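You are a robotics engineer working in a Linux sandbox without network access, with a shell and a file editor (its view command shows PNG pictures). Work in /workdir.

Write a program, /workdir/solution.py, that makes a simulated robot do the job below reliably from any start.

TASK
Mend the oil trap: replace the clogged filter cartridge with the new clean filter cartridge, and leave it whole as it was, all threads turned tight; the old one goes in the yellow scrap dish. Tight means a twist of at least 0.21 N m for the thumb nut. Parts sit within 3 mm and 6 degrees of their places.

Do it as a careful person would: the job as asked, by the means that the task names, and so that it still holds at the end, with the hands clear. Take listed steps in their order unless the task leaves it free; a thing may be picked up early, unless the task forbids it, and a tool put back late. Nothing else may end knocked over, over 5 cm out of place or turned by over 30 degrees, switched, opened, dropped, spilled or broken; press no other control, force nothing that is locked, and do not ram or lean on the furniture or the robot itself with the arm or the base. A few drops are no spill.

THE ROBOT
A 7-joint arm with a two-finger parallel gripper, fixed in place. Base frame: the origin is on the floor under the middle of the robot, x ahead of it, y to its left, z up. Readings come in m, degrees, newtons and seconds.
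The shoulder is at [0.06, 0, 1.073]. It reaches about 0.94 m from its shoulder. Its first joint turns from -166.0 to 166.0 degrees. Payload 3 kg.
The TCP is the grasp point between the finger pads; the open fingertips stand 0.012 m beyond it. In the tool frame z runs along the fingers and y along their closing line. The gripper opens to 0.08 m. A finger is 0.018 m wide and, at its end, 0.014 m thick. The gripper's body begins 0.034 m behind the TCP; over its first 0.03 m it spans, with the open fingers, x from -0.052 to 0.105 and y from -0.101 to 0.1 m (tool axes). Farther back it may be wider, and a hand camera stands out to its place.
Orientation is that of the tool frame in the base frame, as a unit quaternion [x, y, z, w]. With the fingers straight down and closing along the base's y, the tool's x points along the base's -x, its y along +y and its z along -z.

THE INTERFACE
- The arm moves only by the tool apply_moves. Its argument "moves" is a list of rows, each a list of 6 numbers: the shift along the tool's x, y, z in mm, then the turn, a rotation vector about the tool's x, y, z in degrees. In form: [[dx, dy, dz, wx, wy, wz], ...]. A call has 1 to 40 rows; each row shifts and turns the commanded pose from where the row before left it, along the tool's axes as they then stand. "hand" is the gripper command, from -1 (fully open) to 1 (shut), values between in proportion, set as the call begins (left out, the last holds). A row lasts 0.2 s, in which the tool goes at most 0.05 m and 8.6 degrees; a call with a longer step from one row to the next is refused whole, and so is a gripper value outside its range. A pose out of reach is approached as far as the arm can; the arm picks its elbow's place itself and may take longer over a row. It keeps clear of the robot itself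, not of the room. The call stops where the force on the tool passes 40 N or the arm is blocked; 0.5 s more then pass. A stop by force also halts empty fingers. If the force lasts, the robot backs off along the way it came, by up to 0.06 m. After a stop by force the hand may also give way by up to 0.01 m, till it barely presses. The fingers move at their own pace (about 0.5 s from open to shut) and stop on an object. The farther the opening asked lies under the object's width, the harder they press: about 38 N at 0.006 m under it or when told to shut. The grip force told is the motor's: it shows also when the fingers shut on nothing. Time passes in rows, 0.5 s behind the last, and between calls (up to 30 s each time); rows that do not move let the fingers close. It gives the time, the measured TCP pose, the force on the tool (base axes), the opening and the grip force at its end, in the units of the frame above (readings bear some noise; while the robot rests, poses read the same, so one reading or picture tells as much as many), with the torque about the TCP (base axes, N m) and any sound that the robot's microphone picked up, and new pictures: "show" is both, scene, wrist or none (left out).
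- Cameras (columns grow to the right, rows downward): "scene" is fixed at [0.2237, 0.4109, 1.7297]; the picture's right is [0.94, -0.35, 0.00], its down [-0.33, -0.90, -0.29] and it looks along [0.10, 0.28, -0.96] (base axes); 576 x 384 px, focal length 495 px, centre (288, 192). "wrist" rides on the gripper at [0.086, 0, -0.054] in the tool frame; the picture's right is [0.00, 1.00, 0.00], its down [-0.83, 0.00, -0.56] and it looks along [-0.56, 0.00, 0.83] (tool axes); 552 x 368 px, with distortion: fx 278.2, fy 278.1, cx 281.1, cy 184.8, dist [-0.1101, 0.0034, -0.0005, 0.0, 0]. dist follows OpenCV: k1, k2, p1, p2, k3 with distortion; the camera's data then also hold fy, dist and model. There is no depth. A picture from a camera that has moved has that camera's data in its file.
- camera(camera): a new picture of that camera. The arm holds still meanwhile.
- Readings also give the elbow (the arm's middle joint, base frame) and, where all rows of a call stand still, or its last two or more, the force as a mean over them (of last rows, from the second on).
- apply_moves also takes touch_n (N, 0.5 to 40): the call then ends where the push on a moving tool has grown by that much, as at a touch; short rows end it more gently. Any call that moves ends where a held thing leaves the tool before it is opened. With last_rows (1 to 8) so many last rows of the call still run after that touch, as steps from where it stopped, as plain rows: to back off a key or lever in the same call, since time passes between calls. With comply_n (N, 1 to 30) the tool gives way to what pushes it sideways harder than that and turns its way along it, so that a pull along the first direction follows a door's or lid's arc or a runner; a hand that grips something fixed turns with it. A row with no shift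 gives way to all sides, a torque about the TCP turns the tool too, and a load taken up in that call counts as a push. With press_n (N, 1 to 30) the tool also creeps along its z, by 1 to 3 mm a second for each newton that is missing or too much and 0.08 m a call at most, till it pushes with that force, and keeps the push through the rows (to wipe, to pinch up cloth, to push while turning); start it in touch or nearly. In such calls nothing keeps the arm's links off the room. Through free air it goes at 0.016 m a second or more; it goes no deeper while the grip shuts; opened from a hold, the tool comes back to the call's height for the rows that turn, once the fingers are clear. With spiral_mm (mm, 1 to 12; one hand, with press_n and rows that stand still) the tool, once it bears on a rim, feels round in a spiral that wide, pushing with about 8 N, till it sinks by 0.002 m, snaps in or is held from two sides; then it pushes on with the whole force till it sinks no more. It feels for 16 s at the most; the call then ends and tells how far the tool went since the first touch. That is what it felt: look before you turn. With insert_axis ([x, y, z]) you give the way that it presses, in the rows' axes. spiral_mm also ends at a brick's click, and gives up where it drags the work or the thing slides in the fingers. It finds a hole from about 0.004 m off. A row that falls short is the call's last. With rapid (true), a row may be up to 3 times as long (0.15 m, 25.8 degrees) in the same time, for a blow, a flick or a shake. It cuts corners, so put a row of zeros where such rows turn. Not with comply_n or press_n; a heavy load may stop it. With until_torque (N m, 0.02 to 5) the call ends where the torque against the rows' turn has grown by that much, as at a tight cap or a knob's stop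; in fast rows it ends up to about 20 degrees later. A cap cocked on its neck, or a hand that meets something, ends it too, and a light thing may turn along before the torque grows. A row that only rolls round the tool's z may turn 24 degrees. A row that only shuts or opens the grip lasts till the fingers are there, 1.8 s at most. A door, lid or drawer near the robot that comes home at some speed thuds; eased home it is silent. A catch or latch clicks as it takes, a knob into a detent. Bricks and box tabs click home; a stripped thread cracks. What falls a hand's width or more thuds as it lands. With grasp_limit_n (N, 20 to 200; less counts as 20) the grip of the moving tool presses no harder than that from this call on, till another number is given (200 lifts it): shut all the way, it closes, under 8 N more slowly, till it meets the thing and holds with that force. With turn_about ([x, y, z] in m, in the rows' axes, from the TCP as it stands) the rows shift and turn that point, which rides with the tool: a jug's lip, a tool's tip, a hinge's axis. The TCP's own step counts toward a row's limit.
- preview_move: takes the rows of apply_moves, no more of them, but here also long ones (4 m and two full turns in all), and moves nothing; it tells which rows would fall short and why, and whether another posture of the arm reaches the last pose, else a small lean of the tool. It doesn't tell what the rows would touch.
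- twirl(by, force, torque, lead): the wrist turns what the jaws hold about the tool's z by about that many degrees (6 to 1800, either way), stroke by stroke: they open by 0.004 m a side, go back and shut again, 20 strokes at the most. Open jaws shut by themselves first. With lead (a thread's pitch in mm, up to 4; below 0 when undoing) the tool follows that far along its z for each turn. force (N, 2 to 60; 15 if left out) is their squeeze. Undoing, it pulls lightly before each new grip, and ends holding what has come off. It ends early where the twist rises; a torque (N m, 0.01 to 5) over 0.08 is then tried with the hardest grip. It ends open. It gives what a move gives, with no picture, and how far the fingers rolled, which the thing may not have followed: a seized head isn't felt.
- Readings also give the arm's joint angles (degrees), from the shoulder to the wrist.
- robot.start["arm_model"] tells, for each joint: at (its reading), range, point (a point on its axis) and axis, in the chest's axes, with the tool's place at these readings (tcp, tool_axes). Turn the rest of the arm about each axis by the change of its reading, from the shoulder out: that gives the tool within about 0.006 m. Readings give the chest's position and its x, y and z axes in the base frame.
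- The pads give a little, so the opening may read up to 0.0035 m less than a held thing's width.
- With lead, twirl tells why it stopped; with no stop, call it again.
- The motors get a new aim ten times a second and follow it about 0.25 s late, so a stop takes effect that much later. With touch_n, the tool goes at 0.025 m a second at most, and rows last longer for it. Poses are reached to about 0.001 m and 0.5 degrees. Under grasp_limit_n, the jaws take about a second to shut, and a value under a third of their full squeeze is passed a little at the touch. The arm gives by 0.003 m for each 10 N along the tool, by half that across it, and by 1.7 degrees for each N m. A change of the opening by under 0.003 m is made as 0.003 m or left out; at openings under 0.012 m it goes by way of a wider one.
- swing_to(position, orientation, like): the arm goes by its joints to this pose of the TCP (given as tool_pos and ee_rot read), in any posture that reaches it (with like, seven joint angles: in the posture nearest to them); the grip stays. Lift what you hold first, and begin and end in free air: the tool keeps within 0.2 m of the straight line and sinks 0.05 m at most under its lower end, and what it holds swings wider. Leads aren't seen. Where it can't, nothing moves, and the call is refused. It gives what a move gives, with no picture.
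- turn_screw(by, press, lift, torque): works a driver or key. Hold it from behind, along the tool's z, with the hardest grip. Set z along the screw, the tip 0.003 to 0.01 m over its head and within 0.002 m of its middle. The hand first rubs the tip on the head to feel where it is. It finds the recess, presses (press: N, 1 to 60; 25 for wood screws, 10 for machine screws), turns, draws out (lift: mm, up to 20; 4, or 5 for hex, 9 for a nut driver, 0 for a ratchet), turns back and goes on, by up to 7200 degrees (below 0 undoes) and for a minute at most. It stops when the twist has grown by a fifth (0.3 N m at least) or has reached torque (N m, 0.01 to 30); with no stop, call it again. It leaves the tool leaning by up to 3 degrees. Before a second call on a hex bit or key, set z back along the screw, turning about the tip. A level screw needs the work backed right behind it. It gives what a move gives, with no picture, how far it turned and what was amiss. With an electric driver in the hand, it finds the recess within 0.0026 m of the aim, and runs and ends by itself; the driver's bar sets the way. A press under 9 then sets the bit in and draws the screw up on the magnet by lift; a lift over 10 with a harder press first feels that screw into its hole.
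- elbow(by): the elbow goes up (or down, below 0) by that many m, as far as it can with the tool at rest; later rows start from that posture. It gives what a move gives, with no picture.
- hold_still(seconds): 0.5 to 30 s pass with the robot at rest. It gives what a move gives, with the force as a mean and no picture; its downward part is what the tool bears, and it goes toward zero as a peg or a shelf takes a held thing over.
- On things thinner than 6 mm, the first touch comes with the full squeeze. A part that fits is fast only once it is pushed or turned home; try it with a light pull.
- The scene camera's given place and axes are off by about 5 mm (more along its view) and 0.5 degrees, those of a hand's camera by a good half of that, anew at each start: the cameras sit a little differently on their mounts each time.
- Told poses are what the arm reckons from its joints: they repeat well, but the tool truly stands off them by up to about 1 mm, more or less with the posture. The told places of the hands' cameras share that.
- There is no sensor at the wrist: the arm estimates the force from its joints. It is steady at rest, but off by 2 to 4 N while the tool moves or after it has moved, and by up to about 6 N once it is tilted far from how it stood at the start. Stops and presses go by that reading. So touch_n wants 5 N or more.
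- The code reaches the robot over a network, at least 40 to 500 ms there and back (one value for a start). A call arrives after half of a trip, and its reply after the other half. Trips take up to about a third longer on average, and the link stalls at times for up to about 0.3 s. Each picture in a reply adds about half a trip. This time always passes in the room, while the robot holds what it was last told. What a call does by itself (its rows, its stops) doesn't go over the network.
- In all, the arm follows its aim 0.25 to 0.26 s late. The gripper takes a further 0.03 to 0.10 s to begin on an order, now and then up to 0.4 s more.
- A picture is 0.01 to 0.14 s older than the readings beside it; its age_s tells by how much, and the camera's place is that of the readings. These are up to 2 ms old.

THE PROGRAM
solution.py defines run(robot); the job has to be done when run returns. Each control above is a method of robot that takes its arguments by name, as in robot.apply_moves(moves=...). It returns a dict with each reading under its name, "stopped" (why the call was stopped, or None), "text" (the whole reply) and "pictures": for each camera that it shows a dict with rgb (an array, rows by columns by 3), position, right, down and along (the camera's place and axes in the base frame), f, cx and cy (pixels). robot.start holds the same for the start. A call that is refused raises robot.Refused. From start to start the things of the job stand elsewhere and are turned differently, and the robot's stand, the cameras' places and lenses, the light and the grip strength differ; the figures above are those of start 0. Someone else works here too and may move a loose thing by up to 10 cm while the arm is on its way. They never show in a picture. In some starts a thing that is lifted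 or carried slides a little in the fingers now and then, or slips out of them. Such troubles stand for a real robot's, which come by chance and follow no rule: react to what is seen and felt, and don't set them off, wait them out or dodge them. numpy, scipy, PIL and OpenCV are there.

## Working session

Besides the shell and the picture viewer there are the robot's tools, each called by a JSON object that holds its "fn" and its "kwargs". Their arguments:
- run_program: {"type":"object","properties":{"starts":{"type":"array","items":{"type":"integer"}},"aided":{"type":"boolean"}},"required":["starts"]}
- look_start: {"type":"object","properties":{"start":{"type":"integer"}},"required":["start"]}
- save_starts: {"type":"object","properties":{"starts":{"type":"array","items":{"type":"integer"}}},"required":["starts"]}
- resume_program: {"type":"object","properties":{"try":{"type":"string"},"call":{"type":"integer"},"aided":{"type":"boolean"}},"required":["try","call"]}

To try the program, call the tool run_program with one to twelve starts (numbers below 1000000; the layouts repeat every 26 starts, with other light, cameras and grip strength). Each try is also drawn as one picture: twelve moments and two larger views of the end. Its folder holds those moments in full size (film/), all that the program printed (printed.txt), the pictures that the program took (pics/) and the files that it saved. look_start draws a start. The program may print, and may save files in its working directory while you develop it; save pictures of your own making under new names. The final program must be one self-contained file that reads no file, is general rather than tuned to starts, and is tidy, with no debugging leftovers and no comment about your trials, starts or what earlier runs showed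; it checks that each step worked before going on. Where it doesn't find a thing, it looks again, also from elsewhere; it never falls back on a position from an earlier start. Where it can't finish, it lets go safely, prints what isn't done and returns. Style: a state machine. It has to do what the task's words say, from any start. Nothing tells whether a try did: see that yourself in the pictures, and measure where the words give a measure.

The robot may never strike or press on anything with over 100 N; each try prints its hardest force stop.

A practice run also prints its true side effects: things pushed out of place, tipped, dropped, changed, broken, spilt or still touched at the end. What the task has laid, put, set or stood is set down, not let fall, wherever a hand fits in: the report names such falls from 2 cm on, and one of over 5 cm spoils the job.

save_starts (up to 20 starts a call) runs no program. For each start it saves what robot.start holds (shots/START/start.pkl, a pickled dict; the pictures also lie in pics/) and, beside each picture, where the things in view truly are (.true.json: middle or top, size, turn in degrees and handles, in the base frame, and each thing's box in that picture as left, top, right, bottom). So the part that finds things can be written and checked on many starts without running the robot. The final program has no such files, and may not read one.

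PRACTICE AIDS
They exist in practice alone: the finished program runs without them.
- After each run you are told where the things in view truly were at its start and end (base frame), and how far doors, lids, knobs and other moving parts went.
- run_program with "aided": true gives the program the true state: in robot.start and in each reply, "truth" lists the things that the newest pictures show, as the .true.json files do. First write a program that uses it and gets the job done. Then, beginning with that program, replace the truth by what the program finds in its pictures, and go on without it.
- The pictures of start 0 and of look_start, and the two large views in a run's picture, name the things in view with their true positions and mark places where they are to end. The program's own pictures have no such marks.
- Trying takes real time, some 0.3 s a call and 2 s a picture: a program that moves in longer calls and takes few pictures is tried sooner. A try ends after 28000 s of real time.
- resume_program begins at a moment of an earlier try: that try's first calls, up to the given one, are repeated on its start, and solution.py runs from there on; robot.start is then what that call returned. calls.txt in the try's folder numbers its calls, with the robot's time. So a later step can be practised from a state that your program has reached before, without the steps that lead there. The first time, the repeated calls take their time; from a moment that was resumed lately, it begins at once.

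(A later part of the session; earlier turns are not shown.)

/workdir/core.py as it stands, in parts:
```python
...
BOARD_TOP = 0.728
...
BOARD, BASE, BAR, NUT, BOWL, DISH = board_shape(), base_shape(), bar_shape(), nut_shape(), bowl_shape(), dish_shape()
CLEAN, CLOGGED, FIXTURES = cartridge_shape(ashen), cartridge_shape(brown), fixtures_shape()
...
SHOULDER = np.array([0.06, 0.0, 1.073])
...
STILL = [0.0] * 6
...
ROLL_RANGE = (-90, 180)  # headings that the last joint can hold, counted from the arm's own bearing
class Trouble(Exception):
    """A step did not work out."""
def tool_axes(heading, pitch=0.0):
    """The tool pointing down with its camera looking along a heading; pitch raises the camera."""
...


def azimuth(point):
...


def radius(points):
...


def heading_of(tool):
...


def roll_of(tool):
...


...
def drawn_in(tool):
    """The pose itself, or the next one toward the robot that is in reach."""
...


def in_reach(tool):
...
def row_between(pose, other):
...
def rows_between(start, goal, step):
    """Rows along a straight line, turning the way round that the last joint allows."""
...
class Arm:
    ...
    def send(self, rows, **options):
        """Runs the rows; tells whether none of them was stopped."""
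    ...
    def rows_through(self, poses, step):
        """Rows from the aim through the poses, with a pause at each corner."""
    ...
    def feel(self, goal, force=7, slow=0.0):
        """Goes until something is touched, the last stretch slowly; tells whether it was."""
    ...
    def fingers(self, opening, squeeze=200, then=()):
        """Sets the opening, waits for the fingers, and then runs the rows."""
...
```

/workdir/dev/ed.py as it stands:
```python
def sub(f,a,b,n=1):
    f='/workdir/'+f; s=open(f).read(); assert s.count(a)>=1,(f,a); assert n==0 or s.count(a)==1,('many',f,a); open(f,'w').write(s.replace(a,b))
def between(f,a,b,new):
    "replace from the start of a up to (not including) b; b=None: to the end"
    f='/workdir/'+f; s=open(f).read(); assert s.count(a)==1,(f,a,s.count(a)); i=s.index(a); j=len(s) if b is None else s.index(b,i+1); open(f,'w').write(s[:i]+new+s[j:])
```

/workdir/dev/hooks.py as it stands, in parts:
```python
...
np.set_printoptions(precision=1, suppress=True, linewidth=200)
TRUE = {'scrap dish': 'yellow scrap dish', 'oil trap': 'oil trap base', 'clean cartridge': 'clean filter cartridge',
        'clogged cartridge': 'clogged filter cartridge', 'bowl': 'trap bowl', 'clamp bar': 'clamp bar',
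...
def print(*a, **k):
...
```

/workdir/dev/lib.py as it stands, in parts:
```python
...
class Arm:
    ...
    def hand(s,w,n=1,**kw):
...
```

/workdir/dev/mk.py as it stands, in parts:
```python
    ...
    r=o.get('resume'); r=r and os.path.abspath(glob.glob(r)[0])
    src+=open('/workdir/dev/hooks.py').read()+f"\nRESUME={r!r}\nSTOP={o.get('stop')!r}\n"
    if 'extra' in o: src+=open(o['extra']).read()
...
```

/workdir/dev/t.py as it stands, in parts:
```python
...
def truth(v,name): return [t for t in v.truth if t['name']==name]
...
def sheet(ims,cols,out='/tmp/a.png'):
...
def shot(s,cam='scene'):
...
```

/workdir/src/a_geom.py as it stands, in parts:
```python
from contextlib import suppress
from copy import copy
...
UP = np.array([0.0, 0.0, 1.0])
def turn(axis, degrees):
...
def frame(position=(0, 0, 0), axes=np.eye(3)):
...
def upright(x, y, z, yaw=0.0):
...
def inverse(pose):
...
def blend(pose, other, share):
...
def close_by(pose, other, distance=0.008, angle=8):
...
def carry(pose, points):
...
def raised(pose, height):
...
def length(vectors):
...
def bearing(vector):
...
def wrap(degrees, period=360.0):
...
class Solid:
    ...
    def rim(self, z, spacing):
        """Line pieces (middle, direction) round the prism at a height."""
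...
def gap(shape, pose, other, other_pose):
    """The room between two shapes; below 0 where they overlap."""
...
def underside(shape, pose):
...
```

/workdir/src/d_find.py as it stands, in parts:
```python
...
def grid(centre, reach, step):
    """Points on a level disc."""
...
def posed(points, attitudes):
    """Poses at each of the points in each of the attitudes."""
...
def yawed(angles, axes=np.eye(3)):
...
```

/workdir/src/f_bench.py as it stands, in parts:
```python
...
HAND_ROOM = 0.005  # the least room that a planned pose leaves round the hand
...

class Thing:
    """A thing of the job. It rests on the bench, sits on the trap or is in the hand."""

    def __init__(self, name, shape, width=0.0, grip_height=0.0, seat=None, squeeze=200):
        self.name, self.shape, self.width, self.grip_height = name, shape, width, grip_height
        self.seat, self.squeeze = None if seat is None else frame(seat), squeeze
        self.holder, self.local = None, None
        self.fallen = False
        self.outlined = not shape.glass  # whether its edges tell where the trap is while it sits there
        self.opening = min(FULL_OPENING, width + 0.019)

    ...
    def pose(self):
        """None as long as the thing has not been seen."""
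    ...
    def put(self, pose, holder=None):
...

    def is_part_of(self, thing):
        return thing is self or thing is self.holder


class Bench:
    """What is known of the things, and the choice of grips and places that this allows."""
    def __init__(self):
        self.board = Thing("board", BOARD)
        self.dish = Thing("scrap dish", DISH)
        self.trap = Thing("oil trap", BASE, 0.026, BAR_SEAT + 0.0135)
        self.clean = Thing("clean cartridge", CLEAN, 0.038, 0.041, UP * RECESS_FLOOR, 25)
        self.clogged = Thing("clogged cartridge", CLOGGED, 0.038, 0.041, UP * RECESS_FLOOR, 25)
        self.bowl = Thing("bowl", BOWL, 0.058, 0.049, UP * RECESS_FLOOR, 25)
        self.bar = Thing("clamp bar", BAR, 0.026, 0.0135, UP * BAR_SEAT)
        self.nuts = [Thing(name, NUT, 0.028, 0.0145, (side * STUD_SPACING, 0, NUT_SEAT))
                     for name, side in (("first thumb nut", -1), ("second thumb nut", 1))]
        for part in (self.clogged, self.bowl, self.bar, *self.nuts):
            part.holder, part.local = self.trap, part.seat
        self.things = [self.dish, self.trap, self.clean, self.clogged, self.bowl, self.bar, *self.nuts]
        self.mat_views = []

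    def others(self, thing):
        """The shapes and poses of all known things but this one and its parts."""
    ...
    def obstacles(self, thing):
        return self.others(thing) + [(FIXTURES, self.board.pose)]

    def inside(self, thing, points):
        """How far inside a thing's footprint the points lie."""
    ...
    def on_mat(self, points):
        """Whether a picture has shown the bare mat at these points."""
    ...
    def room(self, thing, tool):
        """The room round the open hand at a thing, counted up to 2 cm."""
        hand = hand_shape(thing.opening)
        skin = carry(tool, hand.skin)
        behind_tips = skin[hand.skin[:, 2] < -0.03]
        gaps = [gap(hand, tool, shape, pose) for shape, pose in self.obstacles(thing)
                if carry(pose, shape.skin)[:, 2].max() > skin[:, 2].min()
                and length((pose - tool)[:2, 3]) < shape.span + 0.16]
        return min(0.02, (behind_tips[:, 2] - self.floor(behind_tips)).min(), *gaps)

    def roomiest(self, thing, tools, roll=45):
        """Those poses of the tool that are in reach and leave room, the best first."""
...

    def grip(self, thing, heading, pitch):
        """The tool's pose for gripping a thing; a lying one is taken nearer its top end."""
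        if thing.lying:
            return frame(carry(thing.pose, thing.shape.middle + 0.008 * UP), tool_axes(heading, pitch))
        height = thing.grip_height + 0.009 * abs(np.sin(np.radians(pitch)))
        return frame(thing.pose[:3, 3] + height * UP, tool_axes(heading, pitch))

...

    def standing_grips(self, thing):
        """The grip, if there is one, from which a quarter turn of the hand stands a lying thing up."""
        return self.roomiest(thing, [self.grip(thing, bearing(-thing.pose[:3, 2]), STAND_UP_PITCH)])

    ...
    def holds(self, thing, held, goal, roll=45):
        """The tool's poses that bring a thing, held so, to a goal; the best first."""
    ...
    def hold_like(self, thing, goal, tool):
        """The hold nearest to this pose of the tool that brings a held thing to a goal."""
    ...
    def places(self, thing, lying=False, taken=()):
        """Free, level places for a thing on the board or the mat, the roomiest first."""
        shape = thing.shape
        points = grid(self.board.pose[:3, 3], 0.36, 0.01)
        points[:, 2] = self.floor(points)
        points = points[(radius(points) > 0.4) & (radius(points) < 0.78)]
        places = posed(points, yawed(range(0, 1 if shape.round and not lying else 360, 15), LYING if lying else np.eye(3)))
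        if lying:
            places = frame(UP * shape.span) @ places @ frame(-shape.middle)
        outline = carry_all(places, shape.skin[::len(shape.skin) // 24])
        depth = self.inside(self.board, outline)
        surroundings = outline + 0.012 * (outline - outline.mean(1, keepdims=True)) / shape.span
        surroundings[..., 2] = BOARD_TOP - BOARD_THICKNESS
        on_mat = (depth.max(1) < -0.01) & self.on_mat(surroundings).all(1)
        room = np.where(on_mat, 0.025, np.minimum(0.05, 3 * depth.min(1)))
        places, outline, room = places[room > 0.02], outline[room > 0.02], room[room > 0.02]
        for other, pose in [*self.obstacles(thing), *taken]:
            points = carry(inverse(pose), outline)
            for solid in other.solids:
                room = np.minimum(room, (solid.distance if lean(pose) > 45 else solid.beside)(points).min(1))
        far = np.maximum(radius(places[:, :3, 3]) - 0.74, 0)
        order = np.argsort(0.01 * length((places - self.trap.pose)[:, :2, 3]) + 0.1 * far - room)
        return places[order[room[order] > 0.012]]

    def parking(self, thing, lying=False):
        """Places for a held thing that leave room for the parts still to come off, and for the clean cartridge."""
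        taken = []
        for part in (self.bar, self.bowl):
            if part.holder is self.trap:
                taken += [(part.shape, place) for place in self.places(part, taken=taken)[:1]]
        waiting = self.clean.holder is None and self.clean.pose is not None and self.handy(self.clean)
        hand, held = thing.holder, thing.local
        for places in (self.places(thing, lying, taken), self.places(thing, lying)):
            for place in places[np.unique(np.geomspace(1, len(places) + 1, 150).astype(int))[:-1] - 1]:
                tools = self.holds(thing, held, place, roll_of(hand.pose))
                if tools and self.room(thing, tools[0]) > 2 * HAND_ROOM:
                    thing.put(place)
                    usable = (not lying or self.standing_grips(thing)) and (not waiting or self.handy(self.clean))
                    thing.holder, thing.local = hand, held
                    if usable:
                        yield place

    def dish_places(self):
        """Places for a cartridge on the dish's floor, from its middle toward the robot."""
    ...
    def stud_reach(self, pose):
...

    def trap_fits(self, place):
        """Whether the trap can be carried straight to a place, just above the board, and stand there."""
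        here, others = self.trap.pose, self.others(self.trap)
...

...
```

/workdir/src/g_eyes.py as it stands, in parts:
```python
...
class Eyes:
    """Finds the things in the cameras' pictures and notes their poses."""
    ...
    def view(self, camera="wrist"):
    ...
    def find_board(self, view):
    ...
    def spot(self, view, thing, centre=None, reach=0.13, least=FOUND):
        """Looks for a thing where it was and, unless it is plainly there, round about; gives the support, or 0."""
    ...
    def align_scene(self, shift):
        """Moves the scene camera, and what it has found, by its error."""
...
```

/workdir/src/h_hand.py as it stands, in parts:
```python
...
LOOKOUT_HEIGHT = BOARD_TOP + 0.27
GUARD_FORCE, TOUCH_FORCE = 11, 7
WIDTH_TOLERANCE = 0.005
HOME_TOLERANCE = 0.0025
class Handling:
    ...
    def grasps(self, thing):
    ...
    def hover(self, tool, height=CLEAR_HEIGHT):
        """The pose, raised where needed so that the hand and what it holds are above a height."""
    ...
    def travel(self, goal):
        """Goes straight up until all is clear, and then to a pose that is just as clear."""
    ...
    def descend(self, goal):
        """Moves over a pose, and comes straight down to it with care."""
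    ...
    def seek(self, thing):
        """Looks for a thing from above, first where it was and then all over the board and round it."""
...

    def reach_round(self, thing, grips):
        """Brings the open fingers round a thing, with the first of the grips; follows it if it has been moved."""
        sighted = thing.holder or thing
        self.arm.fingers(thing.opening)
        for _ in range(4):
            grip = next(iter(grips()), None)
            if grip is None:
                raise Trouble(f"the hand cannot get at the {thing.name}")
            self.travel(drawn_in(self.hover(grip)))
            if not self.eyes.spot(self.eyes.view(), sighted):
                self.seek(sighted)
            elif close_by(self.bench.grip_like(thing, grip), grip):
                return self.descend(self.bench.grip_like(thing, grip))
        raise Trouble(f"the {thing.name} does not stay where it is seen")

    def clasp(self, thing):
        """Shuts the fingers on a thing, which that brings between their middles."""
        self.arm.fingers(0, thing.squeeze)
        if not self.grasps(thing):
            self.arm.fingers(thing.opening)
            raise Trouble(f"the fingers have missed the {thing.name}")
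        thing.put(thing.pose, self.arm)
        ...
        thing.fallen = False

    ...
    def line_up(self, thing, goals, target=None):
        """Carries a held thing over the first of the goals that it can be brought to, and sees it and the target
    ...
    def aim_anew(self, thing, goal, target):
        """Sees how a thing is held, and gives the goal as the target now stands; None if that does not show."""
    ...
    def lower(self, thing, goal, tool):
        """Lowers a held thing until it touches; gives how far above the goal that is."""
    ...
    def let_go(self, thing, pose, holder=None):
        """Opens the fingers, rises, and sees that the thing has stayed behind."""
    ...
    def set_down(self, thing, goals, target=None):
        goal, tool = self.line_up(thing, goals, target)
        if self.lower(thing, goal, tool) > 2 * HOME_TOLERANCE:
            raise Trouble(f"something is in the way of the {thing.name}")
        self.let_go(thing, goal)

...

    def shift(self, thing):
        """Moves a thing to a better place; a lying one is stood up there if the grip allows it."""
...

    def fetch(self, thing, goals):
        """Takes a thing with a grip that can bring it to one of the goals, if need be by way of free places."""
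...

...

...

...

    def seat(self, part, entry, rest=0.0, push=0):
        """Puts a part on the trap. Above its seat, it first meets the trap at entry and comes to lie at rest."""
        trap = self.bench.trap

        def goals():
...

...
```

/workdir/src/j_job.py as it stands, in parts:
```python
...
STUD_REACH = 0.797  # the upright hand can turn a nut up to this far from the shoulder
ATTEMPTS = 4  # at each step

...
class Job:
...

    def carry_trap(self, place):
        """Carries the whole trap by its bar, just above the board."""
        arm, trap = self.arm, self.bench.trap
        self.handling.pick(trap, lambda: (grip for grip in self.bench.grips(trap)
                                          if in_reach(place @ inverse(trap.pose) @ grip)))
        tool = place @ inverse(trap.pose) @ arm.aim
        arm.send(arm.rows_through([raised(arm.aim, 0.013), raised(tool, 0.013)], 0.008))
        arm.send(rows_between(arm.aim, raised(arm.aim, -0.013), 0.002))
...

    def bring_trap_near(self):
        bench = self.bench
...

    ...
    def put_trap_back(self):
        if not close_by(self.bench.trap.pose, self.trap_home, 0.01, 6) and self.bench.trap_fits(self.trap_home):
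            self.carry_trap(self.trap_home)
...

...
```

```bash
cd /workdir && cat > /tmp/p4.py <<'E'
import sys; sys.path.insert(0,'dev')
from ed import *
F='src/f_bench.py'
sub(F,'width + 0.019)','width + (0.019 if shape.glass else 0.014))')
sub(F,'''        self.mat_views = []
''','''        self.mat_views = []
        self.blocked = []  # shapes and poses at which setting a thing down has failed
''')
sub(F,'''        gaps = [gap(hand, tool, shape, pose) for shape, pose in self.obstacles(thing)
''','''        gaps = [gap(hand, tool, shape, pose) for shape, pose in [*self.obstacles(thing), (BOARD, self.board.pose)]
''')
between(F,'    def grip(self, thing','    def standing_grips','''    def grip(self, thing, heading, pitch, offset=0.0):
        """The tool's pose for gripping a thing, offset along its x; a lying one is taken nearer its top end."""
        if thing.lying:
            return frame(carry(thing.pose, thing.shape.middle + 0.008 * UP), tool_axes(heading, pitch))
        height = thing.grip_height + 0.009 * abs(np.sin(np.radians(pitch)))
        return frame(carry(thing.pose, (offset, 0, 0)) + height * UP, tool_axes(heading, pitch))

    def grip_like(self, thing, tool, offset=0.0):
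        """The grip nearest to this pose of the tool."""
        heading = heading_of(tool)
        if thing.lying or not thing.shape.round:
            heading += wrap(bearing(thing.pose[:3, 2 if thing.lying else 0]) - heading, 180)
        return self.grip(thing, heading, np.degrees(np.arcsin(tool[2, 0])), offset)

    def grips(self, thing, steepest=40, offset=0.0):
        """The grips that a thing allows where it is, the most upright first."""
        if thing.lying or not thing.shape.round:
            headings = bearing(thing.pose[:3, 2 if thing.lying else 0]) + np.array([0, 180])
        else:
            headings = azimuth(thing.middle) + np.arange(ROLL_RANGE[0] + 5, ROLL_RANGE[1], 10)
        for pitch in range(0, min(steepest, 10 if thing is self.trap else 40) + 1, 10):
            yield from self.roomiest(thing, [self.grip(thing, heading, way, offset)
                                             for heading in headings for way in {pitch, -pitch}])

''')
sub(F,'''        for other, pose in [*self.obstacles(thing), *taken]:''','''        for other, pose in [*self.obstacles(thing), *self.blocked, *taken]:''')
sub(F,'''            for place in places[np.unique(np.geomspace(1, len(places) + 1, 150).astype(int))[:-1] - 1]:
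                tools = self.holds(thing, held, place, roll_of(hand.pose))
                if tools and self.room(thing, tools[0]) > 2 * HAND_ROOM:
                    thing.put(place)
                    usable = (not lying or self.standing_grips(thing)) and (not waiting or self.handy(self.clean))
                    thing.holder, thing.local = hand, held
                    if usable:
                        yield place
''','''            for place in thinned(places):
                tools = self.holds(thing, thing.local, place, roll_of(thing.holder.pose))
                if tools and self.room(thing, tools[0]) > 2 * HAND_ROOM:
                    with thing.supposed_at(place):
                        usable = (not lying or self.standing_grips(thing)) and (not waiting or self.handy(self.clean))
                    if usable:
                        yield place
''')
sub(F,'''        hand, held = thing.holder, thing.local
''','')
sub(F,'''    def is_part_of(''','''    @contextmanager
    def supposed_at(self, place):
        actual = self.holder, self.local
        self.put(place)
        yield
        self.holder, self.local = actual

    def is_part_of(''')
sub('src/a_geom.py','import suppress','import contextmanager, suppress')
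sub(F,'''class Thing:''','''def thinned(places):
    """The first places, and ever fewer of the later ones."""
    return places[np.unique(np.geomspace(1, len(places) + 1, 150).astype(int))[:-1] - 1]


def nearest_first(places, here):
    turned = np.abs(wrap(bearing(places[:, :3, 0].T) - bearing(here[:3, 0])))
    return places[np.argsort(length((places - here)[:, :3, 3]) + 0.0007 * turned)]


class Thing:''')
between(F,'    def trap_fits(',None,'''    def way_is_free(self, thing, place):
        """Whether a thing can go straight to a place, just above the board, without coming closer to anything."""
        path = [blend(thing.pose, place, share) for share in np.linspace(0, 1, 7)]
        for other in self.others(thing):
            gaps = [gap(thing.shape, pose, *other) for pose in path]
            if gaps[-1] < 0.003 or min(gaps) < min(0.008, gaps[0], gaps[-1]) - 0.001:
                return False
        return True

    def trap_place(self):
        """The nearest place for the trap at which both nuts are well in reach."""
        here, footprint = self.trap.pose, BASE.solids[0].rim(0, 0.02)[0]
        for place in nearest_first(posed(grid(here[:3, 3], 0.16, 0.01), yawed(range(-24, 25, 8), here[:3, :3])), here):
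            if self.stud_reach(place) < 0.78 and self.inside(self.board, carry(place, footprint)).min() > 0.003 \\
                    and all(gap(BASE, place, *obstacle) > 0.02 for obstacle in self.obstacles(self.trap)) \\
                    and self.way_is_free(self.trap, place):
                return place
        raise Trouble("there is no free place for the trap within reach")

    def way_out(self, bar):
        """A grip toward one end of the bar, and a place in the open to which it can be drawn with that."""
        grips = [grip for offset in (0.02, -0.02, 0.04, -0.04, 0.06, -0.06) for grip in self.grips(bar, offset=offset)]
        for place in thinned(nearest_first(self.places(bar), bar.pose)):
            with bar.supposed_at(place):
                handy = self.handy(bar)
            if handy and self.way_is_free(bar, place):
                for grip in grips:
                    path = [blend(bar.pose, place, share) @ inverse(bar.pose) @ grip for share in np.linspace(0, 1, 6)]
                    if all(self.roomiest(bar, [tool]) for tool in path) and abs(roll_of(path[-1]) - roll_of(grip)) < 90:
                        return grip, place
        raise Trouble(f"the hand cannot get at the {bar.name}")
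''')
H='src/h_hand.py'
between(H,'    def reach_round(','    def clasp(','''    def reach_round(self, thing, grips):
        """Brings the open fingers round a thing, with the first of the grips; follows it if it has been moved."""
        sighted = thing.holder or thing
        self.arm.fingers(thing.opening)
        for _ in range(4):
            grip = next(iter(grips()), None)
            if grip is None:
                raise Trouble(f"the hand cannot get at the {thing.name}")
            offset = carry(inverse(thing.pose), grip[:3, 3])[0] * (not thing.shape.round)
            self.travel(drawn_in(self.hover(grip)))
            if not self.eyes.spot(self.eyes.view(), sighted):
                self.seek(sighted)
            elif close_by(self.bench.grip_like(thing, grip, offset), grip):
                grip = self.bench.grip_like(thing, grip, offset)
                self.descend(grip)
                if thing.holder or thing is self.bench.trap or thing.shape.glass or self.eyes.spot(
                        self.eyes.view(), thing) and close_by(self.bench.grip_like(thing, grip, offset), grip, 0.005):
                    return
        raise Trouble(f"the {thing.name} does not stay where it is seen")

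''')
sub(H,'''        if self.lower(thing, goal, tool) > 2 * HOME_TOLERANCE:
''','''        if self.lower(thing, goal, tool) > 2 * HOME_TOLERANCE:
            self.bench.blocked.append((thing.shape, goal))
''')
between(H,'    def shift(self','    def fetch(','''    def carry_low(self, thing, place, grips):
        """Carries a thing straight to a place, just above the board."""
        arm = self.arm
        self.pick(thing, grips)
        tool = place @ inverse(thing.pose) @ arm.pose
        arm.send(arm.rows_through([raised(arm.aim, 0.013), raised(tool, 0.013)], 0.008))
        if not self.grasps(thing):
            raise Trouble(f"the {thing.name} has slipped out of the fingers")
        arm.send(rows_between(arm.aim, raised(arm.aim, -0.013), 0.002))
        self.let_go(thing, upright(*thing.pose[:2, 3], place[2, 3], bearing(thing.pose[:3, 0])))

    def shift(self, thing):
        """Moves a thing to a better place; a lying one is stood up there if the grip allows it."""
        bench = self.bench
        if thing is bench.bar and thing.holder is None and next(bench.grips(thing), None) is None:
            grip, place = bench.way_out(thing)
            local = inverse(thing.pose) @ grip
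            return self.carry_low(thing, place, lambda: bench.roomiest(thing, [thing.pose @ local]))
        self.pick(thing, lambda: thing.lying and bench.standing_grips(thing) or bench.grips(thing))
        self.park(thing, lying=thing.shape.round and next(bench.parking(thing), None) is None)

''')
between(H,'    def seat(',None,'''    def rub_home(self, part, goal):
        """Presses a part that has met a rim, and rubs it round in a widening spiral until it sinks home."""
        start, angles = self.arm.aim, np.arange(0, 1441, 36)
        path = [frame(SPIRAL_RADIUS * angle / angles[-1] * turn("z", angle)[:, 0]) @ start for angle in angles]
        rows = [row_between(*pair) for pair in zip(path, path[1:])]
        for first in range(0, len(rows), 4):
            self.arm.send(rows[first:first + 4], press_n=RUBBING_FORCE, insert_axis=(-start[2, :3]).tolist())
            if (part.pose - goal)[2, 3] < HOME_TOLERANCE:
                self.arm.send([STILL] * 2, press_n=RUBBING_FORCE / 2, insert_axis=(-start[2, :3]).tolist())
                return
        raise Trouble(f"the {part.name} does not go home")

    def seat(self, part, entry, rest=0.0, push=0):
        """Puts a part on the trap. Above its seat, it first meets the trap at entry and comes to lie at rest."""
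        trap = self.bench.trap

        def goals():
            return [raised(trap.pose @ part.seat, rest)]

        if part.holder is trap:
            return
        self.fetch(part, goals)
        goal, tool = self.line_up(part, goals, trap)
        self.descend(raised(tool, entry - rest + 0.01))
        goal = self.aim_anew(part, goal, trap)
        if goal is None or not close_by(self.bench.hold_like(part, goal, tool), tool):
            raise Trouble(f"the {part.name} is no longer over its seat")
        if self.lower(part, goal, self.bench.hold_like(part, goal, tool)) > HOME_TOLERANCE:
            self.rub_home(part, goal)
        if push:
            self.arm.feel(raised(self.arm.aim, -0.012), push - TOUCH_FORCE, slow=0.012)
        self.let_go(part, goal, trap)
''')
sub(H,'GUARD_FORCE, TOUCH_FORCE = 11, 7\n','GUARD_FORCE, TOUCH_FORCE, RUBBING_FORCE = 11, 7, 10\nSPIRAL_RADIUS = 0.004\n')
J='src/j_job.py'
between(J,'    def carry_trap(','    def bring_trap_near','''    def carry_trap(self, place):
        """Carries the whole trap by its bar."""
        trap = self.bench.trap
        self.handling.carry_low(trap, place, lambda: (grip for grip in self.bench.grips(trap)
                                                      if in_reach(place @ inverse(trap.pose) @ grip)))

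''')
sub(J,'''        if not close_by(self.bench.trap.pose, self.trap_home, 0.01, 6) and self.bench.trap_fits(self.trap_home):''',
'''        trap = self.bench.trap
        if not close_by(trap.pose, self.trap_home, 0.01, 6) and self.bench.way_is_free(trap, self.trap_home):''')
sub(J,'ATTEMPTS = 4','ATTEMPTS = 5')
E
python3 /tmp/p4.py && python3 dev/mk.py && cat > dev/plan.py <<'E'
"offline planner test on all layouts, with random displacements of parked things"
import sys; sys.path.insert(0,'/workdir/dev')
from t import *
class Hand: pose=frame((0,0,2.)); width=0.08
ims=[]; rng=np.random.default_rng(1); N=int(sys.argv[1]); stats={}
for s in map(int,sys.argv[2:]) if sys.argv[2:] else range(26):
    v=shot(s); b=Bench(); t0=time.time(); H=Hand(); e=Eyes(None,H,b); out=[]
    ok=[e.find_board(v)]+[e.spot(v,th,b.board.middle,0.4) for th in (b.trap,b.dish,b.clean)]
    t=truth(v,'oil trap base')[0]; e.align_scene(np.r_[t['centre'][:2]-b.trap.pose[:2,3],0]); b.trap.put(upright(*t['centre'][:2],BOARD_TOP,bearing(b.trap.pose[:3,0]))); T=b.trap.pose
    out.append(f"{all(ok) or ok} {1e3*length(b.clean.middle-truth(v,'clean filter cartridge')[0]['centre']):.0f}")
    desc=lambda th,g:'r%d p%d room%d'%(roll_of(g),round(np.degrees(np.arcsin(g[2,0]))),1e3*b.room(th,g))
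    def pick(th,g): H.pose=g; th.put(th.pose,H)
    def park(th,lying=False):
        p=next(b.parking(th,lying)); out.append(f'{th.name[:3]}:{1e3*b.room(th,b.holds(th,th.local,p)[0]):.0f}'+'M'*bool(underside(th.shape,p)<0.724)); th.put(p)
    def moved(th):
        P=th.pose; res=stats.setdefault(th.name[-4:],{})
        for k in range(N):
            for _ in range(50):
                q=frame(rng.uniform(.04,.1)*turn('z',rng.uniform(0,360))[:,0])@P@upright(0,0,0,rng.uniform(-15,15)); d=b.inside(b.board,carry(q,th.shape.skin))
                if (d.min()>0 if P[2,3]>.724 else d.max()<0) and all(gap(th.shape,q,*o)>0.004 for o in b.obstacles(th)): break
            else: continue
            th.put(q); r='ok'
            if next(b.grips(th),None) is None:
                r='none'+' far'*bool(radius(q[:3,3])>.8)
                if th is b.bar:
                    try: t1=time.time(); b.way_out(th); r='drawn'+' slow'*(time.time()-t1>20)
                    except Trouble: pass
            res[r]=res.get(r,0)+1
        th.put(P)
    try:
        if b.clean.lying:
            if not b.standing_grips(b.clean): g=next(b.grips(b.clean)); out.append('ly '+desc(b.clean,g)); pick(b.clean,g); park(b.clean,True)
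            pick(b.clean,b.standing_grips(b.clean)[0]); park(b.clean)
        moved(b.clean)
        if not b.handy(b.clean): g=next(b.grips(b.clean)); out.append('far '+desc(b.clean,g)); pick(b.clean,g); park(b.clean)
        if b.stud_reach(b.trap.pose)>0.797:
            g=next(b.grips(b.trap)); p=b.trap_place(); out.append('TRAP %s %d'%(desc(b.trap,g),1e3*length((p-T)[:3,3]))); b.trap.put(p)
        for th in (*b.nuts,b.bar,b.bowl):
            g=next(b.grips(th)) if th.shape is not NUT else b.grip(th,azimuth(th.middle)+45,0); pick(th,g); park(th)
        g,tool=next((g,tl[0]) for g in b.grips(b.clogged) for p in b.dish_places() for tl in [[x for x in b.holds(b.clogged,inverse(g)@b.clogged.pose,p)]] if tl)
        b.clogged.put(b.dish_places()[0]); parked=b.obstacles(b.board)
        for th in (b.clean,b.bowl,b.bar,*b.nuts[::-1]):
            g,tool=next((g,tl[0]) for g in b.grips(th) for tl in [b.holds(th,inverse(g)@th.pose,b.trap.pose@th.seat)] if tl)
            moved(th); th.holder,th.local=b.trap,th.seat
        if not b.way_is_free(b.trap,T): out.append('NO WAY BACK')
    except Exception as e: out.append('FAIL '+repr(e)); parked=b.obstacles(b.board)
    print(s,'%.0fs'%(time.time()-t0),'|'.join(out),flush=True)
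    X,Y=np.meshgrid(np.arange(-.33,.33,.002),np.arange(.18,-.26,-.002)); P=carry(b.board.pose,np.stack([X,Y,0*X-.008],-1))
    im=np.full((220,330,3),255,np.uint8); im[b.on_mat(P)]=(200,255,200); I=inverse(b.board.pose)
    for sh,p in parked+[(BOARD,b.board.pose)]:
        for q in carry(I@p,sh.skin): cv2.circle(im,(int(165+q[0]*500),int(90-q[1]*500)),1,(0,0,0) if sh in(BOARD,FIXTURES) else (200,0,0) if sh is not CLEAN else (0,150,0),-1)
    q=carry(I,SHOULDER); cv2.circle(im,(int(165+q[0]*500),int(90-q[1]*500)),int(.785*500),(0,0,255),1); cv2.putText(im,str(s),(3,15),0,0.6,(0,0,255),2); ims.append(im)
sheet(ims,5,f'/tmp/plan{sys.argv[2] if sys.argv[2:] else ""}.png'); print(stats)
E
(OMP_NUM_THREADS=1 python3 dev/plan.py 8 $(seq 0 12) > /tmp/o1.txt 2>&1 &  OMP_NUM_THREADS=1 python3 dev/plan.py 8 $(seq 13 25) > /tmp/o2.txt 2>&1; wait); cat /tmp/o1.txt /tmp/o2.txt
```

```text
1847 lines
0 31s True 3|ly r126 p20 room20|cle:20|cle:11|fir:13|sec:15|cla:11M|bow:20
1 25s True 1|fir:20|sec:20|cla:14|bow:20
2 22s True 1|far r15 p-30 room20|cle:20|fir:15|sec:14M|cla:13M|bow:20
3 27s True 1|fir:20|sec:19|cla:17|bow:20
4 19s True 1|far r35 p-20 room20|cle:20|TRAP r-19 p-10 room20 80|fir:20|sec:15|cla:11M|bow:20
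5 18s True 1|TRAP r104 p0 room20 31|fir:20|sec:20|cla:20|bow:20
6 18s True 1|fir:15|sec:20|cla:10M|bow:20
7 20s True 1|far r-5 p-20 room12|cle:20|fir:14|sec:20|cla:10M|bow:20
8 23s True 0|fir:15|sec:20|cla:14|bow:20
9 17s True 1|TRAP r111 p0 room20 39|fir:20|sec:20|cla:10M|bow:20
10 18s True 2|TRAP r-42 p0 room20 36|fir:20|sec:20|cla:20|bow:20
11 17s True 13|far r165 p40 room20|cle:20|fir:16|sec:15|cla:10M|bow:20
12 19s True 1|fir:20|sec:20|cla:20|bow:20
{'idge': {'ok': 191, 'none far': 17}, 'bowl': {'ok': 104}, ' bar': {'none': 6, 'ok': 78, 'drawn': 14, 'none far': 4}, ' nut': {'ok': 194, 'none far': 7, 'none': 7}}
13 19s True 1|fir:20|sec:20|cla:20|bow:20
14 26s True 1|TRAP r131 p0 room20 36|fir:20|sec:20|cla:14|bow:20
15 28s True 2|fir:20|sec:20|cla:20|bow:20
16 19s True 3|fir:20|sec:20|cla:14|bow:20
17 16s True 2|TRAP r-40 p0 room20 14|fir:20|sec:20|cla:18|bow:20
18 18s True 2|far r45 p-10 room20|cle:20|fir:13|sec:20|cla:16M|bow:20
19 18s True 3|far r25 p-30 room18|cle:20|fir:11|sec:20|cla:13|bow:20
20 19s True 1|TRAP r134 p0 room20 36|fir:20|sec:20|cla:20|bow:20
21 14s True 3|fir:20|sec:17|cla:10|bow:20|FAIL StopIteration()
22 21s True 2|far r-5 p-40 room11|cle:20|fir:20|sec:20|cla:12|bow:20
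23 16s True 1|fir:20|sec:20|cla:20|bow:20
24 19s True 1|fir:20|sec:15|cla:11M|bow:20
25 19s True 2|fir:20|sec:20|cla:14|bow:20
{'idge': {'none far': 11, 'ok': 197}, 'bowl': {'ok': 104}, ' bar': {'ok': 66, 'drawn': 18, 'none': 2, 'none far': 2}, ' nut': {'ok': 180, 'none far': 9, 'none': 3}}
```

```bash
cd /workdir && python3 -c "
import cv2,numpy as np
a,b=cv2.imread('/tmp/plan0.png'),cv2.imread('/tmp/plan13.png'); cv2.imwrite('/tmp/a.png',cv2.resize(np.vstack([a,b]),None,fx=.85,fy=.85,interpolation=cv2.INTER_AREA))"
```

```text
(no output)
```

View /tmp/a.png

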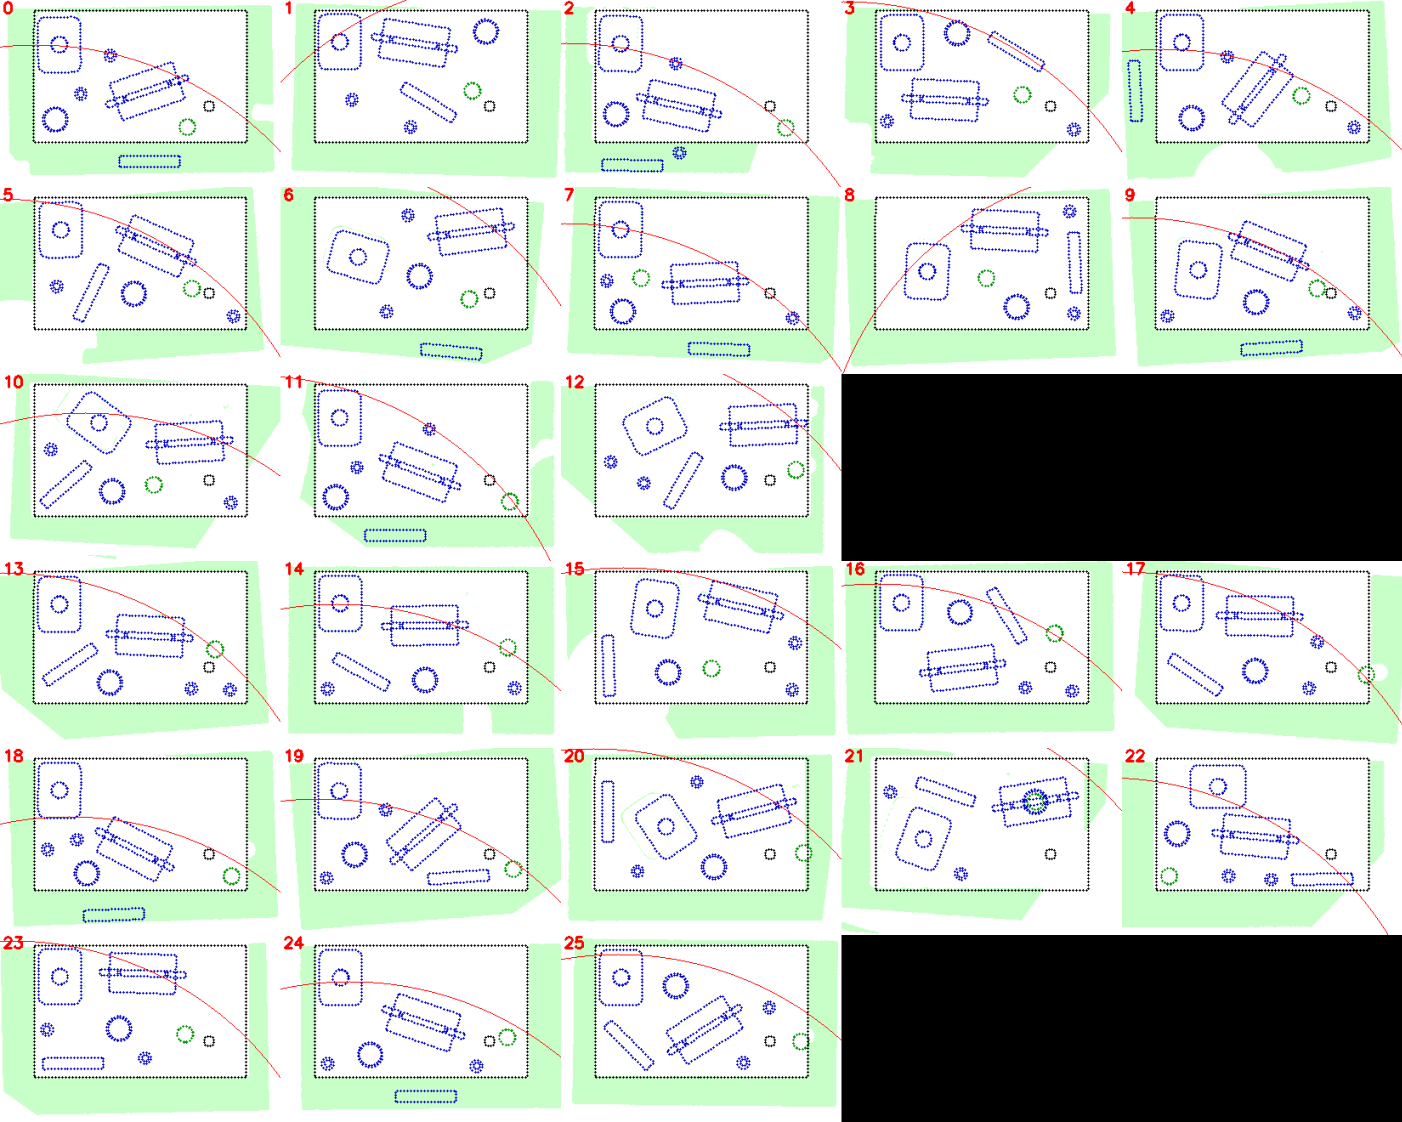

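```bash
cd /workdir && cat > /tmp/p5.py <<'E'
import sys; sys.path.insert(0,'dev')
from ed import *
F='src/f_bench.py'
sub(F,'''        return self.others(thing) + [(FIXTURES, self.board.pose)]
''','''        """What a thing and the hand at it keep clear of, with the clogged cartridge's future place."""
        to_come = self.dish_places()[:1] if self.clogged.holder is self.trap and thing is not self.clogged else []
        return self.others(thing) + [(FIXTURES, self.board.pose)] + [(CLOGGED, place) for place in to_come]
''')
E
python3 /tmp/p5.py && python3 dev/mk.py && OMP_NUM_THREADS=1 python3 dev/plan.py 0 21 0 2 4 18 19 22
```

```text
1849 lines
21 14s True 3|fir:20|sec:17|cla:12|bow:20
0 15s True 3|ly r126 p20 room20|cle:20|cle:11|fir:11|sec:15|cla:11M|bow:20
2 11s True 1|far r15 p-30 room20|cle:20|fir:15|sec:14M|cla:13M|bow:20
4 13s True 1|far r35 p-20 room20|cle:20|TRAP r-19 p-10 room20 80|fir:20|sec:10|cla:11M|bow:20
18 11s True 2|far r45 p-10 room20|cle:20|fir:13|sec:20|cla:16M|bow:20
19 12s True 3|far r25 p-30 room18|cle:20|fir:11|sec:20|cla:13|bow:20
22 12s True 2|far r-5 p-40 room11|cle:20|fir:20|sec:20|cla:12|bow:20
{'idge': {}, 'bowl': {}, ' bar': {}, ' nut': {}}
```

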